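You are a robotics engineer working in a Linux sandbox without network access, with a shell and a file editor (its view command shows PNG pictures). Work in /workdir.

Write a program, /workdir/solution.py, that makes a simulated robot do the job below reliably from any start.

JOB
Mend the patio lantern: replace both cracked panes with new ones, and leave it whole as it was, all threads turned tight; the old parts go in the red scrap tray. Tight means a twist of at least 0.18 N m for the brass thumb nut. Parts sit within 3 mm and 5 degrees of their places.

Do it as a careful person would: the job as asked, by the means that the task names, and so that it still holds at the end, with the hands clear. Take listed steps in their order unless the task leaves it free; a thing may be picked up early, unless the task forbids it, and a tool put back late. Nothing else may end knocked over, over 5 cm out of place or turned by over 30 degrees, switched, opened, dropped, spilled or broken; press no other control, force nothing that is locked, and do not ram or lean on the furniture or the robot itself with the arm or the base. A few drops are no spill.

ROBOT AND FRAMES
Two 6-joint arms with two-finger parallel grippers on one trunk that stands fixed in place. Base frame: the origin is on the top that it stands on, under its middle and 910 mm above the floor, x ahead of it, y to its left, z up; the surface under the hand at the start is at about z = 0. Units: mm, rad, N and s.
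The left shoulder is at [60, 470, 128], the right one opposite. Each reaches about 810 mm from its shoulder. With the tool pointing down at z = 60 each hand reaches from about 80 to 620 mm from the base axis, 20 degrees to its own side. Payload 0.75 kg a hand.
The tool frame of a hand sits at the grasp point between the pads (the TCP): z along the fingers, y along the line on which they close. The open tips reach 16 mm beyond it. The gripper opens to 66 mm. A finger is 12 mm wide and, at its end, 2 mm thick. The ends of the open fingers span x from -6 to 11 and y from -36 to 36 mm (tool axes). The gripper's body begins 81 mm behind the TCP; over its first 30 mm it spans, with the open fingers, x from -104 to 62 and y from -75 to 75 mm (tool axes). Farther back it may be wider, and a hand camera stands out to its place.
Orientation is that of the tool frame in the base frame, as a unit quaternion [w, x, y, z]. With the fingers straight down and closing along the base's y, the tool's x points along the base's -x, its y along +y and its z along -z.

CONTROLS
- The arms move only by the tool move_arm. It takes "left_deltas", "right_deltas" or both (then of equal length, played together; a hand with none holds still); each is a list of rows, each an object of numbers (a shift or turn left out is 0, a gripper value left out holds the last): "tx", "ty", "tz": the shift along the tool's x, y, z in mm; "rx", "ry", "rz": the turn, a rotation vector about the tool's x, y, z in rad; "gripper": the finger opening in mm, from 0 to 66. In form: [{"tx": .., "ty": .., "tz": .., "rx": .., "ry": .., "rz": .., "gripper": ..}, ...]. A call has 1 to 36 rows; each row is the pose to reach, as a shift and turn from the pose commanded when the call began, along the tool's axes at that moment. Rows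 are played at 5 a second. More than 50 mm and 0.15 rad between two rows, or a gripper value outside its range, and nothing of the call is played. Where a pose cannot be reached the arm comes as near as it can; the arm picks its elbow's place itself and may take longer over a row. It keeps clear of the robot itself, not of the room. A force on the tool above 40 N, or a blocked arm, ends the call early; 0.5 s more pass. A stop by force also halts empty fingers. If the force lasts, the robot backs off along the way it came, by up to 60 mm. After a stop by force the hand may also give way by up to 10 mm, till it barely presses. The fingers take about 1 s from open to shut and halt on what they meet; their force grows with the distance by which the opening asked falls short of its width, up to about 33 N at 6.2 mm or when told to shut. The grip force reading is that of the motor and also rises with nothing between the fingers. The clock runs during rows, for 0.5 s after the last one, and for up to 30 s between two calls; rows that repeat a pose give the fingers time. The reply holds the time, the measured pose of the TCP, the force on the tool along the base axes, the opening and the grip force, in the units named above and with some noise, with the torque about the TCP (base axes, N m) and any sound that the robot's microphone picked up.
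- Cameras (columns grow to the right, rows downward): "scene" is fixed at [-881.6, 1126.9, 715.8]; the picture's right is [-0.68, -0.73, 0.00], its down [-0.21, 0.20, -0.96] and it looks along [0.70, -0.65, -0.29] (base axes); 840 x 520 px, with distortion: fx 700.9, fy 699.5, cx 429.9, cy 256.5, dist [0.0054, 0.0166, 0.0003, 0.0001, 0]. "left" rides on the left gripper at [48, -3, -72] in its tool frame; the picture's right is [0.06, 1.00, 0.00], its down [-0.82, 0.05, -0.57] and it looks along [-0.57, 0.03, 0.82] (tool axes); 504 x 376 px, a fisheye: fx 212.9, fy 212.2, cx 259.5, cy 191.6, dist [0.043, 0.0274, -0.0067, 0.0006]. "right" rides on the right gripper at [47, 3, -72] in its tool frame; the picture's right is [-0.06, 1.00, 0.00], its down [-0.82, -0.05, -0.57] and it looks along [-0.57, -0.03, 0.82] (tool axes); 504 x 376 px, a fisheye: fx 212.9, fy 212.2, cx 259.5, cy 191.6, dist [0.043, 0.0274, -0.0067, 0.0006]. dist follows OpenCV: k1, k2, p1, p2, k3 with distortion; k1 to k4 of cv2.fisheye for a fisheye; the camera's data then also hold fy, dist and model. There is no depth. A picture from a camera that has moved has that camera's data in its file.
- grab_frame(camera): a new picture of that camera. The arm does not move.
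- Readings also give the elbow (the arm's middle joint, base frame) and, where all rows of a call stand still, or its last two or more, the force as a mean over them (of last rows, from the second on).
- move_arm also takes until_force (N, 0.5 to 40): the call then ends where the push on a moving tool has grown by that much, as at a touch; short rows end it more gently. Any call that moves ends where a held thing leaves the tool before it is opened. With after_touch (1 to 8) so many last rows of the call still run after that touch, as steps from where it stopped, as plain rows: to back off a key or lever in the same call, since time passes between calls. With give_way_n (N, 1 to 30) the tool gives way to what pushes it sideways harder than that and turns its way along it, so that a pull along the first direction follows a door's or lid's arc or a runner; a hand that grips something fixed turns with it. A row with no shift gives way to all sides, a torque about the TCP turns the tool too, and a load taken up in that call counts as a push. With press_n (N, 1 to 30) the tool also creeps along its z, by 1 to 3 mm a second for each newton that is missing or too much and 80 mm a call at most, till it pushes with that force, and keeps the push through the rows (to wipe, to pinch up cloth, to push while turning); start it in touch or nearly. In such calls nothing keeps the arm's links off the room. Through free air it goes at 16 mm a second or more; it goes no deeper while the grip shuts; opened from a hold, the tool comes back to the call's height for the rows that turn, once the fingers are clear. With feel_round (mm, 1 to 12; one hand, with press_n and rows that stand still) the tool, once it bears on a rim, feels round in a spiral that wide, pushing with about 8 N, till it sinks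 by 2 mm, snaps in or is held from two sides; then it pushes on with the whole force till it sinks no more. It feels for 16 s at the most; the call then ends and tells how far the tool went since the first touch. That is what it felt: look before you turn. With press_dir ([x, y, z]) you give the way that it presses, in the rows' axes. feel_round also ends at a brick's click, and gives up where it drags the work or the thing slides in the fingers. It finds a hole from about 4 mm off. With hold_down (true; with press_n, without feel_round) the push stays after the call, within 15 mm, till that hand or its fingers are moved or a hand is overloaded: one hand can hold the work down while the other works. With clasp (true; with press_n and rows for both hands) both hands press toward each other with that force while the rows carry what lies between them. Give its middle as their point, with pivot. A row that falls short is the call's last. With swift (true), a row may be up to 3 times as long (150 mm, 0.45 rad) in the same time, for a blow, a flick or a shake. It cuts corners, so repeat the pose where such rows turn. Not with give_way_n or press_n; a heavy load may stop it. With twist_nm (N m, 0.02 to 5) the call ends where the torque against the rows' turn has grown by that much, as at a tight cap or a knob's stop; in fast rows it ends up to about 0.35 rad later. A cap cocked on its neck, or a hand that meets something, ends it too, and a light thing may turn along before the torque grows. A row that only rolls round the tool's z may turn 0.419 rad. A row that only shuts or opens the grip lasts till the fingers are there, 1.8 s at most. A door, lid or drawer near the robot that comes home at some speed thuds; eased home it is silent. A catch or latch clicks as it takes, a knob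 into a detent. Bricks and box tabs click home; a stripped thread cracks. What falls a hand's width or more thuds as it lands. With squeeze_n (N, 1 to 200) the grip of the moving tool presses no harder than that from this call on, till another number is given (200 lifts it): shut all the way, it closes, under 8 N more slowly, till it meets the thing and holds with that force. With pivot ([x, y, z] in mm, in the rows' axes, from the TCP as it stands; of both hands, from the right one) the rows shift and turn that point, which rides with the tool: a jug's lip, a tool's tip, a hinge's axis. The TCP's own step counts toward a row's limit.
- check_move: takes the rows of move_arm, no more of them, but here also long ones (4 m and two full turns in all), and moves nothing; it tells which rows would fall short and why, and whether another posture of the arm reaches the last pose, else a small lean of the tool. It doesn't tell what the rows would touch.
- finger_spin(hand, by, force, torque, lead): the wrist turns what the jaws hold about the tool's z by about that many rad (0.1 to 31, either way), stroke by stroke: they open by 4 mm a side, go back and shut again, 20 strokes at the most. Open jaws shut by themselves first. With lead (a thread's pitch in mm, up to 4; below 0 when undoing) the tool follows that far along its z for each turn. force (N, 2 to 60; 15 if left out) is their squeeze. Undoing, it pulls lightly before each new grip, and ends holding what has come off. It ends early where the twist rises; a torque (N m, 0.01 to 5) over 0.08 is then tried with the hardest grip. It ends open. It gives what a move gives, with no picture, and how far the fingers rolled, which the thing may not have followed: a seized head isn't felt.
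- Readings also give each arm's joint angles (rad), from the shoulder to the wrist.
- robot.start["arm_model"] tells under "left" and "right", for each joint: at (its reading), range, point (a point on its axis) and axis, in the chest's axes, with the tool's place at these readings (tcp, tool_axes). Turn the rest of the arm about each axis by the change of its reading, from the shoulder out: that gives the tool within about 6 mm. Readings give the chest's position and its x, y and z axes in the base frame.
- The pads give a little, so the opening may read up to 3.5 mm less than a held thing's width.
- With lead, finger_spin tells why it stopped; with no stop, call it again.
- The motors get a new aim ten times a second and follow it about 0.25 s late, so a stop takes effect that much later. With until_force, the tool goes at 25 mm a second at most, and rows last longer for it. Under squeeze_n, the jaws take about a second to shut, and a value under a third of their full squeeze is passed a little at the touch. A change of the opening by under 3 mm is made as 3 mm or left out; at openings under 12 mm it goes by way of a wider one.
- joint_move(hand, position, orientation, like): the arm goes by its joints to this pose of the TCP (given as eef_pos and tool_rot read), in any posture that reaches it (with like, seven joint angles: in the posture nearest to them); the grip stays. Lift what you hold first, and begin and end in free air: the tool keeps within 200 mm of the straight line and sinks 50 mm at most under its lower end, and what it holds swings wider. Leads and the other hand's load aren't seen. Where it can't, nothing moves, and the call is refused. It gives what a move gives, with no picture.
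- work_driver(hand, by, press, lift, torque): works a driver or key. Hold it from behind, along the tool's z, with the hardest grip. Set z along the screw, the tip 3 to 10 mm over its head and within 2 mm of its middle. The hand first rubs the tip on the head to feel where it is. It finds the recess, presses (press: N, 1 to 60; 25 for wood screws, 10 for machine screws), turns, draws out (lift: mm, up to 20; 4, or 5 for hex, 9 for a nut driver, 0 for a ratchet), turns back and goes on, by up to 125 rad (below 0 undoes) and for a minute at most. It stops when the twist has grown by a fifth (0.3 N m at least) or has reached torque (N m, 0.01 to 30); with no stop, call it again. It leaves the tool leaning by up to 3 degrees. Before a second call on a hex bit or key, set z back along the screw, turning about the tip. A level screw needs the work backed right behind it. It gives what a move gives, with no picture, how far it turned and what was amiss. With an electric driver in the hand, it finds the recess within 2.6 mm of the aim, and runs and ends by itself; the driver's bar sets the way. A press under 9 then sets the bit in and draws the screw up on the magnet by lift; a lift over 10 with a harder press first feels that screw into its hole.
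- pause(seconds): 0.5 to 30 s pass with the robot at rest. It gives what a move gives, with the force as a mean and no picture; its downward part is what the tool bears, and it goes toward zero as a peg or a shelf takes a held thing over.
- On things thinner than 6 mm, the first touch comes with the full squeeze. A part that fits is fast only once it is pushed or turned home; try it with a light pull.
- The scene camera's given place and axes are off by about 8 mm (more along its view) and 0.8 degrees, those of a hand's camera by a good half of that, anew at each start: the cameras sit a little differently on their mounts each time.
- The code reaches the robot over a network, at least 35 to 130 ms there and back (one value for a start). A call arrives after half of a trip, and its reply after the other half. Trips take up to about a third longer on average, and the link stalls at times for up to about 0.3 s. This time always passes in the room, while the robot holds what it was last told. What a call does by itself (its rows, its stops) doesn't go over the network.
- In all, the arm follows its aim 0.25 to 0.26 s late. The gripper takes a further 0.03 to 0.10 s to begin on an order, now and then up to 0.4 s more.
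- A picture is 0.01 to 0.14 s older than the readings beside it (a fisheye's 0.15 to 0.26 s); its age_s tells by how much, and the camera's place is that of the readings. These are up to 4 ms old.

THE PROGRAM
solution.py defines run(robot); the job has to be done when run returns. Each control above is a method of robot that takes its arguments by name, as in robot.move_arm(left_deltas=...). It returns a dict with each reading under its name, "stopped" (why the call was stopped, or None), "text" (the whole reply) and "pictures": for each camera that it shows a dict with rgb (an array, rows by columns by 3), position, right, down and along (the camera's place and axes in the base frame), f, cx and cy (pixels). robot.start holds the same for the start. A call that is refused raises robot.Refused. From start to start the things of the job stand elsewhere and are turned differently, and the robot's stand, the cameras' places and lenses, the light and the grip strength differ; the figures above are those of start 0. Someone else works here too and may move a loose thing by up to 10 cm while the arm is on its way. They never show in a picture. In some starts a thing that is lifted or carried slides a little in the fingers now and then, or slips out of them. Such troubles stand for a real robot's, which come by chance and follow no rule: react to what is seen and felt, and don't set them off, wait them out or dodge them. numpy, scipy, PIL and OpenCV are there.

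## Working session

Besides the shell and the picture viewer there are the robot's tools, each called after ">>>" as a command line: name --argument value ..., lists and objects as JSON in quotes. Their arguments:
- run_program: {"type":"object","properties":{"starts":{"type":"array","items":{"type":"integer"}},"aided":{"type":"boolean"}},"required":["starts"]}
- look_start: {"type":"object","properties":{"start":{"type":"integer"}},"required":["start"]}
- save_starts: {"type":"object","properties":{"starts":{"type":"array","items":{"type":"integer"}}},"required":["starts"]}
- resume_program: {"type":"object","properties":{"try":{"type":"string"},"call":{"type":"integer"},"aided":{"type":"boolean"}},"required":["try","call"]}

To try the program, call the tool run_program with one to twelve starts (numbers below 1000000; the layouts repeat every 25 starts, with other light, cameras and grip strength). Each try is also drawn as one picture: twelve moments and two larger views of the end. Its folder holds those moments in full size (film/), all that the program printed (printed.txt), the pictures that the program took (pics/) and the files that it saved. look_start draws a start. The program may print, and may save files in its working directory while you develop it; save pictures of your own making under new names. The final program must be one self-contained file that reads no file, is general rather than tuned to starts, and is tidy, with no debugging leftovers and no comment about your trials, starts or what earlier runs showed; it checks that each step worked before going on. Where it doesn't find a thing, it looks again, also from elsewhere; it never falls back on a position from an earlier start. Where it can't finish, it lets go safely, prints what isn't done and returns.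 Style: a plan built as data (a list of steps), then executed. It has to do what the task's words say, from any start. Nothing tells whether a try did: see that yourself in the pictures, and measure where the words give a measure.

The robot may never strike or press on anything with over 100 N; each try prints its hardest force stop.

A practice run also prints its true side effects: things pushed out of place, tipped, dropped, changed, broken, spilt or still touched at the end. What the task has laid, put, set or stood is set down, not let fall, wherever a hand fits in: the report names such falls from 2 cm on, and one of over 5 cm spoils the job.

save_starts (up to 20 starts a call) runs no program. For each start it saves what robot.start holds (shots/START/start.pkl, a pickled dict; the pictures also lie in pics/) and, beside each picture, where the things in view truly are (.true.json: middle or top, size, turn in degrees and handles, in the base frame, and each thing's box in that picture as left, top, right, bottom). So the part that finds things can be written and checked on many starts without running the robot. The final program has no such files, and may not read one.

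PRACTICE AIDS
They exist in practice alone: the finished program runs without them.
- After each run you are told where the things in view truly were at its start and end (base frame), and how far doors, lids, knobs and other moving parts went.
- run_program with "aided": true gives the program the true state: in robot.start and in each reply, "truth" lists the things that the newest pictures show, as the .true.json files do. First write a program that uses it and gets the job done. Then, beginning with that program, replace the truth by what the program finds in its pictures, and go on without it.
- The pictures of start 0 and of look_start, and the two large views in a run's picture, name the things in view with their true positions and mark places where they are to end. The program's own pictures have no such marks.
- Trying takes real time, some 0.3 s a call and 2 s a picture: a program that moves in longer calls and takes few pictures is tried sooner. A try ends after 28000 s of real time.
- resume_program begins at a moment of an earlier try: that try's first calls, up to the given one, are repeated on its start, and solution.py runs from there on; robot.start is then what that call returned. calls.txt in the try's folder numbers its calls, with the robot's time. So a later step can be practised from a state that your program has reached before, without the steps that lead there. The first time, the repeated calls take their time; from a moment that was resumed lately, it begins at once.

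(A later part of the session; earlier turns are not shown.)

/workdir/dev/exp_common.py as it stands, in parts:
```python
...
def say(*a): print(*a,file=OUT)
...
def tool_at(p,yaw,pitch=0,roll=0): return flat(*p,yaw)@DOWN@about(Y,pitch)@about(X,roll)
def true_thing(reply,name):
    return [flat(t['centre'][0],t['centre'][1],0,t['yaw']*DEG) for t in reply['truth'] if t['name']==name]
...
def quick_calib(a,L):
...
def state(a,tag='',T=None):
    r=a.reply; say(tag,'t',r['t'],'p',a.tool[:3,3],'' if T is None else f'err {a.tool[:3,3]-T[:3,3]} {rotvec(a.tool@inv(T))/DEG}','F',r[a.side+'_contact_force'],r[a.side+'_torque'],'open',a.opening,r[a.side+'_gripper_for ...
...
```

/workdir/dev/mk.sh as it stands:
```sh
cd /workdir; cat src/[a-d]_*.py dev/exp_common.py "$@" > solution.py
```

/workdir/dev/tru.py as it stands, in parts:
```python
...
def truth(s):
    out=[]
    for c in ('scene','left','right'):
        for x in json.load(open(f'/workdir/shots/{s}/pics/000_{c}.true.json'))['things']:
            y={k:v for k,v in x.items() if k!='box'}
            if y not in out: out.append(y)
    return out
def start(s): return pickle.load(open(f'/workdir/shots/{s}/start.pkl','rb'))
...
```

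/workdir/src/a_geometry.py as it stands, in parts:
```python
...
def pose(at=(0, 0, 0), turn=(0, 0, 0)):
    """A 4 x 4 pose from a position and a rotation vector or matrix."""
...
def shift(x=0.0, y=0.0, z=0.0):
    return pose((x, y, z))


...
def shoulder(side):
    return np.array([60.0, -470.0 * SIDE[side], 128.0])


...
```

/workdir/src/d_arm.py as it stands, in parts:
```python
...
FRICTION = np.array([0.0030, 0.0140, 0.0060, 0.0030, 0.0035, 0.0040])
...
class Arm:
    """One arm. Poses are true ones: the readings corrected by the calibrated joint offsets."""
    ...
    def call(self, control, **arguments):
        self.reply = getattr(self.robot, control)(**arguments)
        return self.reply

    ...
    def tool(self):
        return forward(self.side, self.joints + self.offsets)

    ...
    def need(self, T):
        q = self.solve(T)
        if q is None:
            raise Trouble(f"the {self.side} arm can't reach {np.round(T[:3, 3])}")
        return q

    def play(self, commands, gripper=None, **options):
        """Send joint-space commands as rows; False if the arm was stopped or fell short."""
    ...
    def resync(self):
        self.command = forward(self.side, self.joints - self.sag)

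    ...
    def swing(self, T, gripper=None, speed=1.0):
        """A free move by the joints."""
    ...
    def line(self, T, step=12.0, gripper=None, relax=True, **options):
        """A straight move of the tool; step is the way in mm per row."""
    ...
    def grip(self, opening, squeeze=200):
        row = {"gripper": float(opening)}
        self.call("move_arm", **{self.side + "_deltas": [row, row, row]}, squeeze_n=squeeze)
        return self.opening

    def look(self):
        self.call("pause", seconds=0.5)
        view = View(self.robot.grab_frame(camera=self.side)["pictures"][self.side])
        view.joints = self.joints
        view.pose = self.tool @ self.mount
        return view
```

```bash
cd /workdir && cat dev/lib.py dev/vis.py dev/mont.py dev/tru.py; ls shots shots/0 shots/0/pics; cat shots/0/pics/*.true.json | head -150
```

```text
import pickle,sys
exec(open('/workdir/src/a_geometry.py').read())
np.set_printoptions(precision=2,suppress=True,linewidth=170)
def load(run): return pickle.load(open(f'/workdir/runs/{run}/log.pkl','rb'))
exec(open('/workdir/dev/lib.py').read())
exec(open('/workdir/src/b_vision.py').read())
def draw(view,outs,scale=3,crop=None,extra=()):
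    im=np.clip(view.rgb[...,::-1]*190,0,255).astype(np.uint8)
    im=cv2.resize(im,None,fx=scale,fy=scale,interpolation=cv2.INTER_CUBIC)
    P=lambda p:tuple(int(v) for v in np.round(((p+0.5)*scale-0.5)*16))
    for o,T in outs:
        e=o.misfit(T)
        for p,r in zip(view.project(carry(T,o.points)),e):
            cv2.circle(im,P(p),20,(0,255,0) if abs(r)<0.5 else (0,255,255) if abs(r)<1 else (0,0,255),-1,cv2.LINE_AA,4)
    for p in extra: cv2.circle(im,P(p),20,(255,0,255),-1,cv2.LINE_AA,4)
    if crop: im=im[int(crop[1]*scale):int(crop[3]*scale),int(crop[0]*scale):int(crop[2]*scale)]
    return im
def grid(ims,cols,out='/workdir/dev/m.png'):
    ims=list(ims)
    while len(ims)%cols: ims.append(ims[0]*0)
    cv2.imwrite(out,np.vstack([np.hstack(ims[i:i+cols]) for i in range(0,len(ims),cols)]))
def frames(C):
    "(index, side, picture, last reading)"
    last=None
    for i,(n,k,r) in enumerate(C):
        if 'left_eef_pos' in r: last=r
        if n=='grab_frame': yield i,k['camera'],r['pictures'][k['camera']],last
def true_thing(C,name):
    return [flat(t['centre'][0],t['centre'][1],0,t['yaw']*DEG) for t in C[0][2]['truth'] if t['name']==name]
def pnp(view,T,solids,others=(),reaches=(25,15,8,4,2.5,2),pivot=(0,0,150)):
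    P=pose(pivot); T0=T; x=np.zeros(6)
    place=lambda x:T0@P@untwist(x)@inv(P)
    for reach in reaches:
        o=outline(view,place(x),solids,others).measure(reach)
        if len(o.points)<10: return None,o,None
        x,info=robust_solve(lambda x:o.misfit(place(x)),x,np.array([30,30,30,.15,.15,.15]),max(reach/5,0.4))
    return place(x),o,info
import sys,cv2,numpy as np,os
def mont(files,out,cols=3,scale=1.3):
    ims=[]
    for f in files:
        im=cv2.imread(f) if isinstance(f,str) else f
        im=cv2.resize(im,(int(504*scale),int(376*scale)),interpolation=cv2.INTER_CUBIC if im.shape[1]<504*scale else cv2.INTER_AREA)
        if isinstance(f,str): cv2.putText(im,os.path.basename(f)[:-4],(4,16),0,0.55,(0,255,255),2)
        ims.append(im)
    while len(ims)%cols: ims.append(ims[0]*0)
    cv2.imwrite(out,np.vstack([np.hstack(ims[i:i+cols]) for i in range(0,len(ims),cols)]))
if __name__=='__main__':
    mont(sys.argv[3:],'/workdir/dev/m.png',int(sys.argv[1]),float(sys.argv[2]))
import json,glob,pickle,numpy as np
def truth(s):
    out=[]
    for c in ('scene','left','right'):
        for x in json.load(open(f'/workdir/shots/{s}/pics/000_{c}.true.json'))['things']:
            y={k:v for k,v in x.items() if k!='box'}
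            if y not in out: out.append(y)
    return out
def start(s): return pickle.load(open(f'/workdir/shots/{s}/start.pkl','rb'))
if __name__=='__main__':
  for s in range(25):
    t=truth(s); d=start(s)
    print('==',s,'L',d['left_eef_pos'],'R',d['right_eef_pos'],'scene',d['pictures']['scene']['position'],d['chest position'], d['arm_model']['left']['point'][0])
    for x in t:
        if x['name'] in('scrap tray',): continue
        print('    ',x['name'],x.get('centre'),x.get('size'),x.get('yaw'),x.get('tilt'))
shots:
0
1
10
11
12
13
14
15
16
17
18
19
2
20
21
22
23
24
3
4
5
6
7
8
9

shots/0:
pics
start.pkl

shots/0/pics:
000_left.json
000_left.png
000_left.true.json
000_right.json
000_right.png
000_right.true.json
000_scene.json
000_scene.png
000_scene.true.json
{"time_s": 0.0, "things": [{"name": "patio lantern", "centre": [167.0, 38.0, 85.0], "size": [140.0, 140.0, 170.0], "yaw": -136.0, "tilt": 0, "foot_top_z": [0.0, 170.0], "box": [120, -48, 217, 71]}, {"name": "lantern pane", "centre": [243.0, 254.0, 65.0], "size": [93.0, 3.0, 113.0], "yaw": -89.0, "tilt": 2, "foot_top_z": [8.0, 121.0], "box": [256, 42, 342, 50]}, {"name": "lantern pane", "centre": [296.0, 255.0, 65.0], "size": [93.0, 3.0, 113.0], "yaw": -89.0, "tilt": 2, "foot_top_z": [8.0, 121.0], "box": [257, 76, 337, 92]}, {"name": "lantern pane", "centre": [202.0, 2.0, 85.0], "size": [93.0, 3.0, 113.0], "yaw": -136.0, "tilt": 0, "foot_top_z": [28.0, 141.0]}, {"name": "lantern pane", "centre": [203.0, 73.0, 85.0], "size": [93.0, 3.0, 113.0], "yaw": -46.0, "tilt": 0, "foot_top_z": [28.0, 141.0], "box": [130, -12, 189, 50]}, {"name": "lantern frame", "centre": [167.0, 38.0, 148.0], "size": [128.0, 128.0, 10.0], "yaw": -136.0, "tilt": 0, "foot_top_z": [143.0, 153.0]}, {"name": "lantern roof", "centre": [167.0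, 38.0, 189.0], "size": [148.0, 148.0, 72.0], "yaw": -136.0, "tilt": 0, "foot_top_z": [153.0, 225.0], "box": [3, -67, 204, 115]}, {"name": "brass thumb nut", "centre": [168.0, 112.0, 165.0], "size": [26.0, 26.0, 17.0], "yaw": -136.0, "tilt": 0, "foot_top_z": [157.0, 174.0], "box": [130, -57, 181, -13]}, {"name": "brass thumb nut", "centre": [166.0, -36.0, 165.0], "size": [26.0, 26.0, 17.0], "yaw": -136.0, "tilt": 0, "foot_top_z": [157.0, 174.0], "box": [32, 0, 44, 19]}, {"name": "cracked pane", "centre": [132.0, 74.0, 85.0], "size": [93.0, 3.0, 113.0], "yaw": -136.0, "tilt": 0, "foot_top_z": [28.0, 141.0]}, {"name": "scrap tray", "top": [267.0, -231.0, 4.0], "size": [234.0, 164.0], "yaw": -76.0}, {"name": "pane block", "centre": [269.0, 254.0, 17.0], "size": [120.0, 110.0, 34.0], "yaw": -89.0, "tilt": 0, "foot_top_z": [0.0, 34.0], "box": [246, 25, 336, 99]}, {"name": "red scrap tray", "centre": [267.0, -231.0, 15.0], "size": [240.0, 170.0, 30.0], "yaw": -76.0, "tilt": 0, "foot_top_z": [0.0, 30.0], "box": [-2, 0, 122, 154]}, {"name": "leaflet", "centre": [685.0, 174.0, 133.0], "size": [420.0, 193.0, 265.0], "yaw": -82.0, "tilt": 0, "foot_top_z": [0.0, 265.0], "box": [147, 195, 358, 344]}]}{"time_s": 0.0, "things": [{"name": "patio lantern", "centre": [167.0, 38.0, 85.0], "size": [140.0, 140.0, 170.0], "yaw": -136.0, "tilt": 0, "foot_top_z": [0.0, 170.0], "box": [275, -53, 502, 108]}, {"name": "lantern pane", "centre": [243.0, 254.0, 65.0], "size": [93.0, 3.0, 113.0], "yaw": -89.0, "tilt": 2, "foot_top_z": [8.0, 121.0], "box": [437, 56, 512, 96]}, {"name": "lantern pane", "centre": [296.0, 255.0, 65.0], "size": [93.0, 3.0, 113.0], "yaw": -89.0, "tilt": 2, "foot_top_z": [8.0, 121.0], "box": [433, 93, 509, 126]}, {"name": "lantern pane", "centre": [202.0, 2.0, 85.0], "size":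 [93.0, 3.0, 113.0], "yaw": -136.0, "tilt": 0, "foot_top_z": [28.0, 141.0], "box": [300, 1, 352, 52]}, {"name": "lantern pane", "centre": [203.0, 73.0, 85.0], "size": [93.0, 3.0, 113.0], "yaw": -46.0, "tilt": 0, "foot_top_z": [28.0, 141.0]}, {"name": "lantern frame", "centre": [167.0, 38.0, 148.0], "size": [128.0, 128.0, 10.0], "yaw": -136.0, "tilt": 0, "foot_top_z": [143.0, 153.0]}, {"name": "lantern roof", "centre": [167.0, 38.0, 189.0], "size": [148.0, 148.0, 72.0], "yaw": -136.0, "tilt": 0, "foot_top_z": [153.0, 225.0], "box": [272, -70, 511, 121]}, {"name": "brass thumb nut", "centre": [168.0, 112.0, 165.0], "size": [26.0, 26.0, 17.0], "yaw": -136.0, "tilt": 0, "foot_top_z": [157.0, 174.0], "box": [434, -32, 490, 27]}, {"name": "brass thumb nut", "centre": [166.0, -36.0, 165.0], "size": [26.0, 26.0, 17.0], "yaw": -136.0, "tilt": 0, "foot_top_z": [157.0, 174.0], "box": [293, -52, 337, -13]}, {"name": "cracked pane", "centre": [132.0, 74.0, 85.0], "size": [93.0, 3.0, 113.0], "yaw": -136.0, "tilt": 0, "foot_top_z": [28.0, 141.0]}, {"name": "scrap tray", "top": [267.0, -231.0, 4.0], "size": [234.0, 164.0], "yaw": -76.0}, {"name": "pane block", "centre": [269.0, 254.0, 17.0], "size": [120.0, 110.0, 34.0], "yaw": -89.0, "tilt": 0, "foot_top_z": [0.0, 34.0], "box": [399, 31, 500, 131]}, {"name": "red scrap tray", "centre": [267.0, -231.0, 15.0], "size": [240.0, 170.0, 30.0], "yaw": -76.0, "tilt": 0, "foot_top_z": [0.0, 30.0], "box": [93, 2, 261, 152]}, {"name": "leaflet", "centre": [685.0, 174.0, 133.0], "size": [420.0, 193.0, 265.0], "yaw": -82.0, "tilt": 0, "foot_top_z": [0.0, 265.0], "box": [284, 209, 482, 357]}]}{"time_s": 0.0, "things": [{"name": "patio lantern", "centre": [167.0, 38.0, 85.0], "size": [140.0, 140.0, 170.0], "yaw": -136.0, "tilt": 0, "foot_top_z": [0.0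, 170.0], "box": [439, 322, 501, 383]}, {"name": "lantern pane", "centre": [243.0, 254.0, 65.0], "size": [93.0, 3.0, 113.0], "yaw": -89.0, "tilt": 2, "foot_top_z": [8.0, 121.0], "box": [359, 331, 394, 374]}, {"name": "lantern pane", "centre": [296.0, 255.0, 65.0], "size": [93.0, 3.0, 113.0], "yaw": -89.0, "tilt": 2, "foot_top_z": [8.0, 121.0], "box": [358, 324, 379, 363]}, {"name": "lantern pane", "centre": [202.0, 2.0, 85.0], "size": [93.0, 3.0, 113.0], "yaw": -136.0, "tilt": 0, "foot_top_z": [28.0, 141.0], "box": [453, 323, 489, 351]}, {"name": "lantern pane", "centre": [203.0, 73.0, 85.0], "size": [93.0, 3.0, 113.0], "yaw": -46.0, "tilt": 0, "foot_top_z": [28.0, 141.0]}, {"name": "lantern frame", "centre": [167.0, 38.0, 148.0], "size": [128.0, 128.0, 10.0], "yaw": -136.0, "tilt": 0, "foot_top_z": [143.0, 153.0], "box": [443, 319, 501, 324]}, {"name": "lantern roof", "centre": [167.0, 38.0, 189.0], "size": [148.0, 148.0, 72.0], "yaw": -136.0, "tilt": 0, "foot_top_z": [153.0, 225.0], "box": [438, 279, 506, 322]}, {"name": "brass thumb nut", "centre": [168.0, 112.0, 165.0], "size": [26.0, 26.0, 17.0], "yaw": -136.0, "tilt": 0, "foot_top_z": [157.0, 174.0], "box": [442, 306, 454, 315]}, {"name": "brass thumb nut", "centre": [166.0, -36.0, 165.0], "size": [26.0, 26.0, 17.0], "yaw": -136.0, "tilt": 0, "foot_top_z": [157.0, 174.0], "box": [489, 292, 500, 301]}, {"name": "cracked pane", "centre": [132.0, 74.0, 85.0], "size": [93.0, 3.0, 113.0], "yaw": -136.0, "tilt": 0, "foot_top_z": [28.0, 141.0], "box": [451, 323, 491, 369]}, {"name": "scrap tray", "top": [267.0, -231.0, 4.0], "size": [234.0, 164.0], "yaw": -76.0}, {"name": "pane block", "centre": [269.0, 254.0, 17.0], "size": [120.0, 110.0, 34.0], "yaw": -89.0, "tilt": 0, "foot_top_z": [0.0, 34.0], "box": [334, 354, 406, 396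]}, {"name": "red scrap tray", "centre": [267.0, -231.0, 15.0], "size": [240.0, 170.0, 30.0], "yaw": -76.0, "tilt": 0, "foot_top_z": [0.0, 30.0], "box": [466, 301, 560, 350]}, {"name": "leaflet", "centre": [685.0, 174.0, 133.0], "size": [420.0, 193.0, 265.0], "yaw": -82.0, "tilt": 0, "foot_top_z": [0.0, 265.0], "box": [214, 217, 379, 355]}]}
```

View /workdir/start0/pics/000_scene.png

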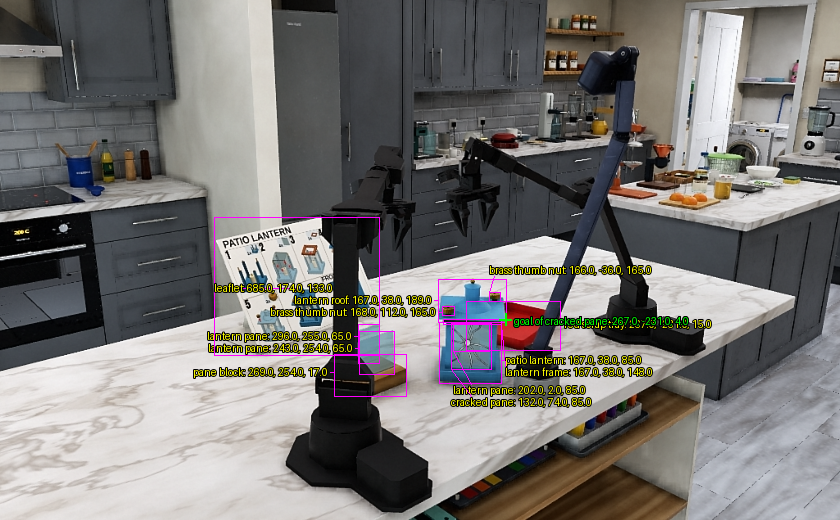

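```bash
cd /workdir && cat > dev/layouts.py <<'EOF'
import sys; sys.path.insert(0,'/workdir/dev')
from tru import *
L={}
for s in range(25):
    t=truth(s); d=start(s)
    g=lambda n:[x for x in t if x['name']==n]
    f=lambda n:(g(n)[0]['centre'][:2]+[g(n)[0]['yaw']]) if g(n) else None
    L[s]=dict(lantern=f('patio lantern'),block=f('pane block'),tray=f('red scrap tray'),leaflet=f('leaflet'),left=d['left_eef_pos'],right=d['right_eef_pos'])
    print(s,L[s], np.round(d['pictures']['scene']['position']))
pickle.dump(L,open('/workdir/dev/L.pkl','wb'))
EOF
python3 dev/layouts.py; cat runs/008_start2/out.txt
```

```text
0 {'lantern': [167.0, 38.0, -136.0], 'block': [269.0, 254.0, -89.0], 'tray': [267.0, -231.0, -76.0], 'leaflet': [685.0, 174.0, -82.0], 'left': [301.0, 187.4, 304.0], 'right': [279.4, -79.3, 303.6]} [-882. 1127.  716.]
1 {'lantern': [159.0, -4.0, 84.0], 'block': [201.0, -208.0, 88.0], 'tray': [235.0, 238.0, 100.0], 'leaflet': None, 'left': [264.4, 119.9, 304.3], 'right': [266.2, -116.0, 303.7]} [ 541. -764.  432.]
2 {'lantern': [219.0, -54.0, -19.0], 'block': [272.0, -252.0, 87.0], 'tray': [257.0, 259.0, 79.0], 'leaflet': None, 'left': [281.6, 70.7, 303.3], 'right': [277.4, -221.0, 304.8]} [ 506. -853.  401.]
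3 {'lantern': [299.0, 124.0, 56.0], 'block': None, 'tray': [258.0, 392.0, 54.0], 'leaflet': None, 'left': [305.9, 286.3, 304.8], 'right': [300.6, -469.9, 326.6]} [1471. 1110.  868.]
4 {'lantern': [358.0, -36.0, 115.0], 'block': [213.0, -245.0, 90.0], 'tray': [177.0, 232.0, 92.0], 'leaflet': None, 'left': [271.5, 102.9, 303.6], 'right': [269.5, -107.4, 303.4]} [758. 736. 509.]
5 {'lantern': [286.0, 75.0, 23.0], 'block': [280.0, -193.0, 74.0], 'tray': [316.0, 352.0, 101.0], 'leaflet': None, 'left': [284.4, 211.6, 304.4], 'right': [285.5, -55.3, 302.4]} [ 716. -652.  467.]
6 {'lantern': [159.0, -72.0, -4.0], 'block': [207.0, -312.0, 92.0], 'tray': [206.0, 174.0, 117.0], 'leaflet': None, 'left': [300.4, 469.8, 325.9], 'right': [312.8, -278.6, 304.9]} [776. 684. 351.]
7 {'lantern': [76.0, 163.0, -59.0], 'block': [257.0, 359.0, -71.0], 'tray': None, 'leaflet': None, 'left': [326.7, 458.4, 341.5], 'right': [300.9, -469.7, 326.5]} [-736. 1452.  516.]
8 {'lantern': [202.0, -149.0, -152.0], 'block': None, 'tray': [289.0, -431.0, -85.0], 'leaflet': None, 'left': [300.6, 470.6, 326.4], 'right': [256.1, -331.6, 367.5]} [-311.  686.  627.]
9 {'lantern': [259.0, -8.0, 1.0], 'block': [181.0, -215.0, 87.0], 'tray': [268.0, 256.0, 119.0], 'leaflet': None, 'left': [274.0, 97.2, 303.2], 'right': [270.8, -104.8, 303.2]} [ 512. -730.  486.]
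10 {'lantern': [173.0, 4.0, 102.0], 'block': [215.0, -222.0, 110.0], 'tray': [241.0, 268.0, 61.0], 'leaflet': None, 'left': [309.9, 172.4, 304.2], 'right': [270.6, -105.0, 303.4]} [ 562. -688.  504.]
11 {'lantern': [106.0, 166.0, -124.0], 'block': [247.0, 373.0, -99.0], 'tray': None, 'leaflet': None, 'left': [298.5, 330.3, 346.4], 'right': [300.4, -470.3, 326.2]} [326. 916. 380.]
12 {'lantern': [233.0, -57.0, 27.0], 'block': [231.0, -279.0, 71.0], 'tray': [216.0, 200.0, 71.0], 'leaflet': None, 'left': [300.2, 469.7, 326.1], 'right': [305.8, -179.1, 304.7]} [924. 659. 475.]
13 {'lantern': [192.0, -18.0, 59.0], 'block': [293.0, -218.0, 118.0], 'tray': [303.0, 216.0, 91.0], 'leaflet': None, 'left': [271.9, 102.4, 303.5], 'right': [257.8, -133.7, 304.2]} [ 499. -753.  418.]
14 {'lantern': [156.0, 52.0, -72.0], 'block': [243.0, 264.0, -68.0], 'tray': [274.0, -200.0, -67.0], 'leaflet': None, 'left': [289.4, 204.4, 304.7], 'right': [284.4, -58.6, 302.6]} [-336.  714.  412.]
15 {'lantern': [287.0, 113.0, 91.0], 'block': None, 'tray': [256.0, 338.0, 82.0], 'leaflet': None, 'left': [314.4, 276.3, 304.7], 'right': [300.6, -470.4, 326.1]} [1076.  995.  422.]
16 {'lantern': [198.0, -3.0, 64.0], 'block': [198.0, -244.0, 85.0], 'tray': [188.0, 245.0, 90.0], 'leaflet': None, 'left': [310.6, 171.3, 304.5], 'right': [262.7, -123.1, 304.3]} [ 623. -628.  491.]
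17 {'lantern': [191.0, -31.0, 1.0], 'block': [258.0, -285.0, 101.0], 'tray': [279.0, 214.0, 90.0], 'leaflet': None, 'left': [277.1, 87.0, 303.9], 'right': [257.1, -134.3, 329.1]} [1024. -882.  406.]
18 {'lantern': [75.0, 234.0, -138.0], 'block': [253.0, 464.0, -88.0], 'tray': None, 'leaflet': None, 'left': [320.5, 453.3, 305.9], 'right': [300.7, -469.8, 325.9]} [-631. 1006.  576.]
19 {'lantern': [185.0, -18.0, 42.0], 'block': [235.0, -280.0, 63.0], 'tray': [294.0, 260.0, 121.0], 'leaflet': None, 'left': [269.5, 107.5, 303.2], 'right': [311.8, -167.6, 304.0]} [756. 698. 541.]
20 {'lantern': [153.0, -75.0, 114.0], 'block': [183.0, -324.0, 82.0], 'tray': [203.0, 217.0, 61.0], 'leaflet': None, 'left': [300.3, 470.3, 326.7], 'right': [300.2, -470.4, 325.6]} [  172. -1244.   682.]
21 {'lantern': [226.0, 47.0, -173.0], 'block': [265.0, 270.0, -108.0], 'tray': [295.0, -204.0, -58.0], 'leaflet': None, 'left': [301.1, 187.2, 304.4], 'right': [282.0, -69.2, 303.5]} [-309.  543.  533.]
22 {'lantern': [220.0, -55.0, 92.0], 'block': [225.0, -339.0, 58.0], 'tray': [220.0, 202.0, 57.0], 'leaflet': None, 'left': [281.3, 74.8, 303.2], 'right': [294.5, -196.7, 304.7]} [ 757. 1046.  539.]
23 {'lantern': [229.0, 9.0, 74.0], 'block': [197.0, -214.0, 90.0], 'tray': [264.0, 302.0, 79.0], 'leaflet': None, 'left': [264.2, 121.6, 304.3], 'right': [278.4, -80.9, 303.9]} [ 454. -754.  351.]
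24 {'lantern': [219.0, -52.0, 67.0], 'block': [261.0, -283.0, 92.0], 'tray': [225.0, 210.0, 113.0], 'leaflet': None, 'left': [276.9, 86.8, 304.0], 'right': [294.8, -196.8, 327.7]} [ 157. -846.  602.]
mount [ 1.24  4.22 -0.08 -0.48 -0.15 -0.23] 0.919047619047619
offsets [-1.61 -0.51  0.21  3.38  1.43 -2.46] [-0.02  0.02 -0.  ] res [0.29 0.51 0.51 0.38 0.14 0.1 ]
above t 52.2 p [218.84 -52.96 246.31] err [-0.15  1.01 -3.69] [-0.72 -0.28 -0.1 ] F [-0.9, -3.8, -1.8] [0.01, 0.03, 0.02] open 60.4 0.2
2.229194593125154
settled t 60.4 p [219.21 -53.45 252.15] err [0.22 0.53 2.15] [0.19 0.01 0.1 ] F [-1.9, -3.5, -3.3] [0.14, -0.04, 0.04] open 60.4 0.1
down t 64.5 p [219.95 -52.5  197.43] err [ 0.97  1.47 -2.57] [ 0.11  0.   -0.23] F [0.6, 1.6, 0.1] [0.05, 0.01, -0.01] open 60.4 0.1
1.2265234294126643
settled t 72.9 p [219.83 -53.31 199.4 ] err [ 0.84  0.66 -0.6 ] [ 0.17 -0.09 -0.12] F [-0.4, -2.2, -0.1] [-0.04, 0.03, 0.0] open 60.4 0.0
gripped t 75.6 p [218.65 -52.71 199.21] err [-0.34  1.27 -0.79] [ 0.26 -0.03  0.03] F [0.2, 2.4, 0.8] [-0.14, -0.07, -0.04] open 33.4 33.1
lift 3 t 77.6 p [218.65 -52.71 199.31] err [-0.34  1.27 -0.69] [ 0.26 -0.03  0.03] F [-3.2, -3.8, -9.2] [0.28, -0.33, -0.04] open 33.4 32.8
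lift 6 t 78.3 p [218.65 -52.6  199.35] err [-0.34  1.37 -0.65] [0.05 0.1  0.05] F [-2.0, -5.4, -13.8] [0.34, -0.39, 0.03] open 33.4 32.8
lift 10 t 79.1 p [218.04 -53.09 199.2 ] err [-0.95  0.88 -0.8 ] [-0.48  0.3   0.58] F [-2.6, -3.9, -16.7] [0.31, -0.45, 0.16] open 33.4 33.1
lift 15 t 79.9 p [217.92 -53.79 199.97] err [-1.07  0.19 -0.03] [-1.33  0.57  0.63] F [-3.6, -6.4, -20.8] [0.29, -0.34, 0.15] open 33.4 32.2
lift 20 t 80.6 p [217.71 -54.78 199.86] err [-1.28 -0.8  -0.14] [-2.36  0.88  0.17] F [-3.6, -9.9, -27.2] [0.19, -0.13, 0.05] open 33.4 31.9
lift 30 t 81.4 p [218.12 -54.62 208.87] err [-0.87 -0.65  8.87] [-2.52  0.91  0.12] F [-3.9, -9.7, -28.5] [0.14, -0.1, 0.02] open 33.4 32.5
lift 40 t 82.2 p [218.16 -54.18 219.05] err [-0.83 -0.21 19.05] [-2.46  0.8   0.14] F [-3.3, -10.4, -28.7] [0.16, -0.12, 0.02] open 33.4 32.7
     truth patio lantern [219.0, -56.0, 105.0] -19.0 0
lower 30 t 84.2 p [219.42 -51.38 214.65] err [ 0.43  2.6  14.65] [-1.98  0.7   0.18] F [-0.1, 1.0, -20.8] [-0.13, 0.0, 0.02] open 33.4 32.6
lower 20 t 84.9 p [219.6  -51.43 203.33] err [0.62 2.54 3.33] [-2.07  0.65  0.15] F [0.0, 2.0, -21.1] [-0.09, 0.0, -0.01] open 33.4 32.8
lower 10 t 85.7 p [219.3  -51.41 199.5 ] err [ 0.31  2.56 -0.5 ] [-1.61  0.55 -0.17] F [1.1, 5.5, 0.6] [-0.44, 0.03, -0.05] open 33.4 32.8
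lower 5 t 86.5 p [219.29 -51.52 199.51] err [ 0.3   2.45 -0.49] [-0.85  0.21 -0.22] F [0.3, 4.9, 4.6] [-0.47, 0.08, -0.06] open 33.4 32.6
lower 0 t 87.2 p [219.28 -51.63 199.44] err [ 0.29  2.35 -0.56] [-0.16 -0.02 -0.35] F [1.2, 4.8, 8.5] [-0.45, 0.02, -0.09] open 33.4 32.6
open t 88.8 p [219.3  -51.22 197.65] err [ 0.31  2.76 -2.35] [-0.07  0.04 -0.37] F [2.0, 4.8, 2.4] [-0.1, -0.03, -0.01] open 60.4 0.0
     truth patio lantern [220.0, -53.0, 85.0] -19.0 0
```

```bash
cd /workdir && cat > dev/exp5.py <<'EOF'
def approach_test(a,T,n=4,tag=''):
    goal=a.need(T); top=a.need(shift(0,0,12)@T); d=top-goal
    d=np.where(np.abs(d)<0.008,0.008*np.sign(d+1e-9),d)
    lead=-a.sag-np.sign(d)*FRICTION
    for i in range(n):
        cmds=[goal+d-a.sag+np.sign(d)*FRICTION]*3+[goal+d*s+lead for s in (0.8,0.6,0.45,0.3,0.2,0.1,0.04,0)]
        a.play(cmds); e=goal-a.joints
        say(tag,'appr',i,'err mm',a.tool[:3,3]-T[:3,3],'mrad',e*1000,'lead',lead*1000)
        lead=lead+e
    for i in range(3):
        a.call('pause',seconds=1.0); say('   creep',a.tool[:3,3]-T[:3,3])
def dither_test(a,T,n=4,tag=''):
    goal=a.need(T); c=goal-a.sag
    for i in range(n):
        cmds=[]
        for k,amp in enumerate((1.7,1.55,1.4,1.25,1.1,0.95,0.8)):
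            cmds+=[c+FRICTION*amp*(-1)**k]*2
        a.play(cmds+[c]); e=goal-a.joints
        say(tag,'dith',i,'err mm',a.tool[:3,3]-T[:3,3],'mrad',e*1000,'lead',(c-goal)*1000)
        c=c+e
    for i in range(3):
        a.call('pause',seconds=1.0); say('   creep',a.tool[:3,3]-T[:3,3])
def main(robot):
    L=true_thing(robot.start,'patio lantern')[0]
    a=Arm(robot,'right'); b=Arm(robot,'left'); b.swing(tool_at((300,470,326),0))
    L=quick_calib(a,L); c=L[:3,3]; az=np.arctan2(*(c-shoulder('right'))[1::-1])
    for p in ((400,-150,200),(350,-400,160),(380,-90,250)):
        T=tool_at(p,0.9); a.swing(shift(0,0,20)@T) ; a.line(T)
        approach_test(a,T); dither_test(a,T)
    for yaw,way in ((np.pi/2,X),(0,-X)):
        c=np.array([t for t in truth(robot,['patio'])['truth'] if 'patio' in t['name']][0]['centre'])
        T=tool_at((c[0],c[1],255),yaw); a.swing(T,60); a.line(T); a.look()
        T=tool_at((c[0],c[1],190),yaw); a.line(T,6); state(a,'down',T); a.look()
        a.grip(0); state(a,'gripped',T); a.look()
        for d in (4,8,12,16,20,25,30,40,50):
            G=pose(way*d)@T
            ok=a.play([a.need(G)-a.sag]); state(a,f'pull {d}',G); r=truth(robot,['patio'])
            if not ok or [t for t in r['truth'] if 'patio' in t['name']][0]['tilt']>5: break
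        a.resync(); a.play([a.joints-a.sag]*2)
        a.grip(60); state(a,'open',T); truth(robot,['patio'])
        a.line(shift(0,0,60)@a.tool)
EOF
sh dev/mk.sh dev/exp5.py
```

```text
(no output)
```

>>> run_program --starts '[2]' --aided true

```text
start 2: the program crashed; ended at 128 s after 53 calls; force stops 0; side effects: none; picture: runs/009_start2/film.png
truly, at the start (base frame, mm): patio lantern middle [219.0, -54.0, 85.0], turned -19.0 degrees; lantern pane middle [298.0, -253.0, 65.0], turned 87.0 degrees; lantern pane middle [245.0, -250.0, 65.0], turned 87.0 degrees; lantern pane middle [235.0, -6.0, 85.0], turned -19.0 degrees; lantern pane middle [172.0, -38.0, 85.0], turned 71.0 degrees; lantern frame middle [219.0, -54.0, 148.0], turned -19.0 degrees; lantern roof middle [219.0, -54.0, 189.0], turned -19.0 degrees; brass thumb nut middle [153.0, -86.0, 165.0], turned -19.0 degrees; brass thumb nut middle [286.0, -21.0, 165.0], turned -19.0 degrees; cracked pane middle [203.0, -101.0, 85.0], turned -19.0 degrees; cracked pane middle [267.0, -70.0, 85.0], turned 71.0 degrees; scrap tray top [257.0, 259.0, 4.0], turned 79.0 degrees; pane block middle [272.0, -252.0, 17.0], turned 87.0 degrees; red scrap tray middle [257.0, 259.0, 15.0], turned 79.0 degrees
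truly, at the end (base frame, mm): patio lantern middle [219.0, -54.0, 85.0], turned -19.0 degrees; lantern pane middle [298.0, -253.0, 65.0], turned 87.0 degrees; lantern pane middle [245.0, -250.0, 65.0], turned 87.0 degrees; lantern pane middle [235.0, -6.0, 85.0], turned -19.0 degrees; lantern pane middle [172.0, -38.0, 85.0], turned 71.0 degrees; lantern frame middle [219.0, -54.0, 148.0], turned -19.0 degrees; lantern roof middle [219.0, -54.0, 189.0], turned -19.0 degrees; brass thumb nut middle [153.0, -86.0, 165.0], turned -19.0 degrees; brass thumb nut middle [286.0, -21.0, 165.0], turned -19.0 degrees; cracked pane middle [203.0, -101.0, 85.0], turned -19.0 degrees; cracked pane middle [267.0, -70.0, 85.0], turned 71.0 degrees; scrap tray top [257.0, 259.0, 4.0], turned 79.0 degrees; pane block middle [272.0, -252.0, 17.0], turned 87.0 degrees; red scrap tray middle [257.0, 259.0, 15.0], turned 79.0 degrees
Traceback (most recent call last):
  File "solution.py", line 580, in run
    try: main(robot)
         ~~~~^^^^^^^
  File "solution.py", line 609, in main
    T=tool_at(p,0.9); a.swing(shift(0,0,20)@T) ; a.line(T)
                      ~~~~~~~^^^^^^^^^^^^^^^^^
  File "solution.py", line 488, in swing
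    first, last = self.joints, self.need(T)
                               ~~~~~~~~~^^^
  File "solution.py", line 445, in need
    raise Trouble(f"the {self.side} arm can't reach {np.round(T[:3, 3])}")
<run_path>.Trouble: the right arm can't reach [380. -90. 270.]
```

```bash
cd /workdir && cat runs/009_start2/out.txt
```

```text
mount [ 1.24  4.22 -0.07 -0.49 -0.15 -0.23] 0.9119047619047619
offsets [-1.62 -0.52  0.23  3.39  1.41 -2.49] [-0.02  0.02 -0.  ] res [0.23 0.45 0.58 0.34 0.24 0.12]
 appr 0 err mm [ 2.43  1.14 -5.53] mrad [  0.49 -18.84  11.     3.02  -3.93  -1.23] lead [ -3.  -14.    6.   -3.   -3.5  -4. ]
 appr 1 err mm [-0.63  0.02 -1.31] mrad [ 1.78  0.6  -5.31 -6.38  2.9   8.56] lead [ -2.51 -32.84  17.     0.02  -7.43  -5.23]
 appr 2 err mm [ 0.65 -0.76  0.43] mrad [-1.44 -2.47  5.27  8.34 -5.98 -4.35] lead [ -0.73 -32.24  11.69  -6.36  -4.53   3.33]
 appr 3 err mm [-0.92  0.53 -0.99] mrad [ 1.86  2.33 -6.95 -9.41  5.72 -3.14] lead [ -2.16 -34.71  16.96   1.98 -10.51  -1.02]
   creep [-0.04 -0.5  -0.78]
   creep [-0.15 -0.6  -0.68]
   creep [-0.25 -0.69 -0.48]
 dith 0 err mm [ 1.01  0.09 -6.98] mrad [  1.18 -17.44   3.91   0.34  -5.62   3.72] lead [0. 0. 0. 0. 0. 0.]
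 dith 1 err mm [-0.95 -0.21  0.92] mrad [-0.59  3.34 -2.15 -1.1  -0.97 -4.1 ] lead [  1.18 -17.44   3.91   0.34  -5.62   3.72]
 dith 2 err mm [-0.55 -0.42 -0.82] mrad [-1.28  2.04 -5.92  2.63  2.75 -3.1 ] lead [  0.59 -14.1    1.76  -0.76  -6.59  -0.39]
 dith 3 err mm [1.99 0.66 3.82] mrad [ 3.74 -0.26 13.12 -4.36 -2.55 11.23] lead [ -0.69 -12.06  -4.16   1.87  -3.84  -3.48]
   creep [2.09 0.75 3.92]
   creep [2.19 0.85 4.03]
   creep [2.19 0.85 4.13]
 appr 0 err mm [ 1.52  0.07 -1.78] mrad [ 4.61 -7.43  1.49 -5.65  4.23  7.93] lead [-3.  14.   6.  -3.  -3.5 -4. ]
 appr 1 err mm [-1.24  0.9   0.07] mrad [-1.88  0.86 -0.63 -3.15 -3.97 -2.44] lead [ 1.61  6.57  7.49 -8.65  0.73  3.93]
 appr 2 err mm [ 0.07 -1.09 -0.17] mrad [ 5.11  2.29 -2.92 -2.28  3.44  1.42] lead [ -0.26   7.43   6.86 -11.79  -3.23   1.49]
 appr 3 err mm [ 0.81 -0.18  0.28] mrad [-1.75 -2.35  3.39  4.59 -1.28  1.9 ] lead [  4.84   9.72   3.94 -14.08   0.2    2.91]
   creep [ 0.61 -0.27 -0.21]
   creep [ 0.21 -0.37 -0.71]
   creep [ 0.11 -0.46 -1.01]
 dith 0 err mm [-0.19  0.99 -2.76] mrad [ 1.06 -6.57 -2.76 -6.83  3.05  0.16] lead [0. 0. 0. 0. 0. 0.]
 dith 1 err mm [ 0.56 -0.34  1.01] mrad [ 1.98  2.76  0.62 -0.7   1.91  9.66] lead [ 1.06 -6.57 -2.76 -6.83  3.05  0.16]
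 dith 2 err mm [-0.74  0.21 -0.32] mrad [ 0.56 -1.77  0.72 -2.83 -4.61 -2.77] lead [ 3.04 -3.8  -2.14 -7.53  4.95  9.82]
 dith 3 err mm [-0.27 -0.15 -0.9 ] mrad [-1.47 -0.32 -2.77  2.69  2.25 -6.5 ] lead [  3.61  -5.58  -1.42 -10.35   0.34   7.05]
   creep [-0.07  0.14 -0.8 ]
   creep [ 0.03  0.14 -0.6 ]
   creep [ 0.13  0.14 -0.5 ]
```

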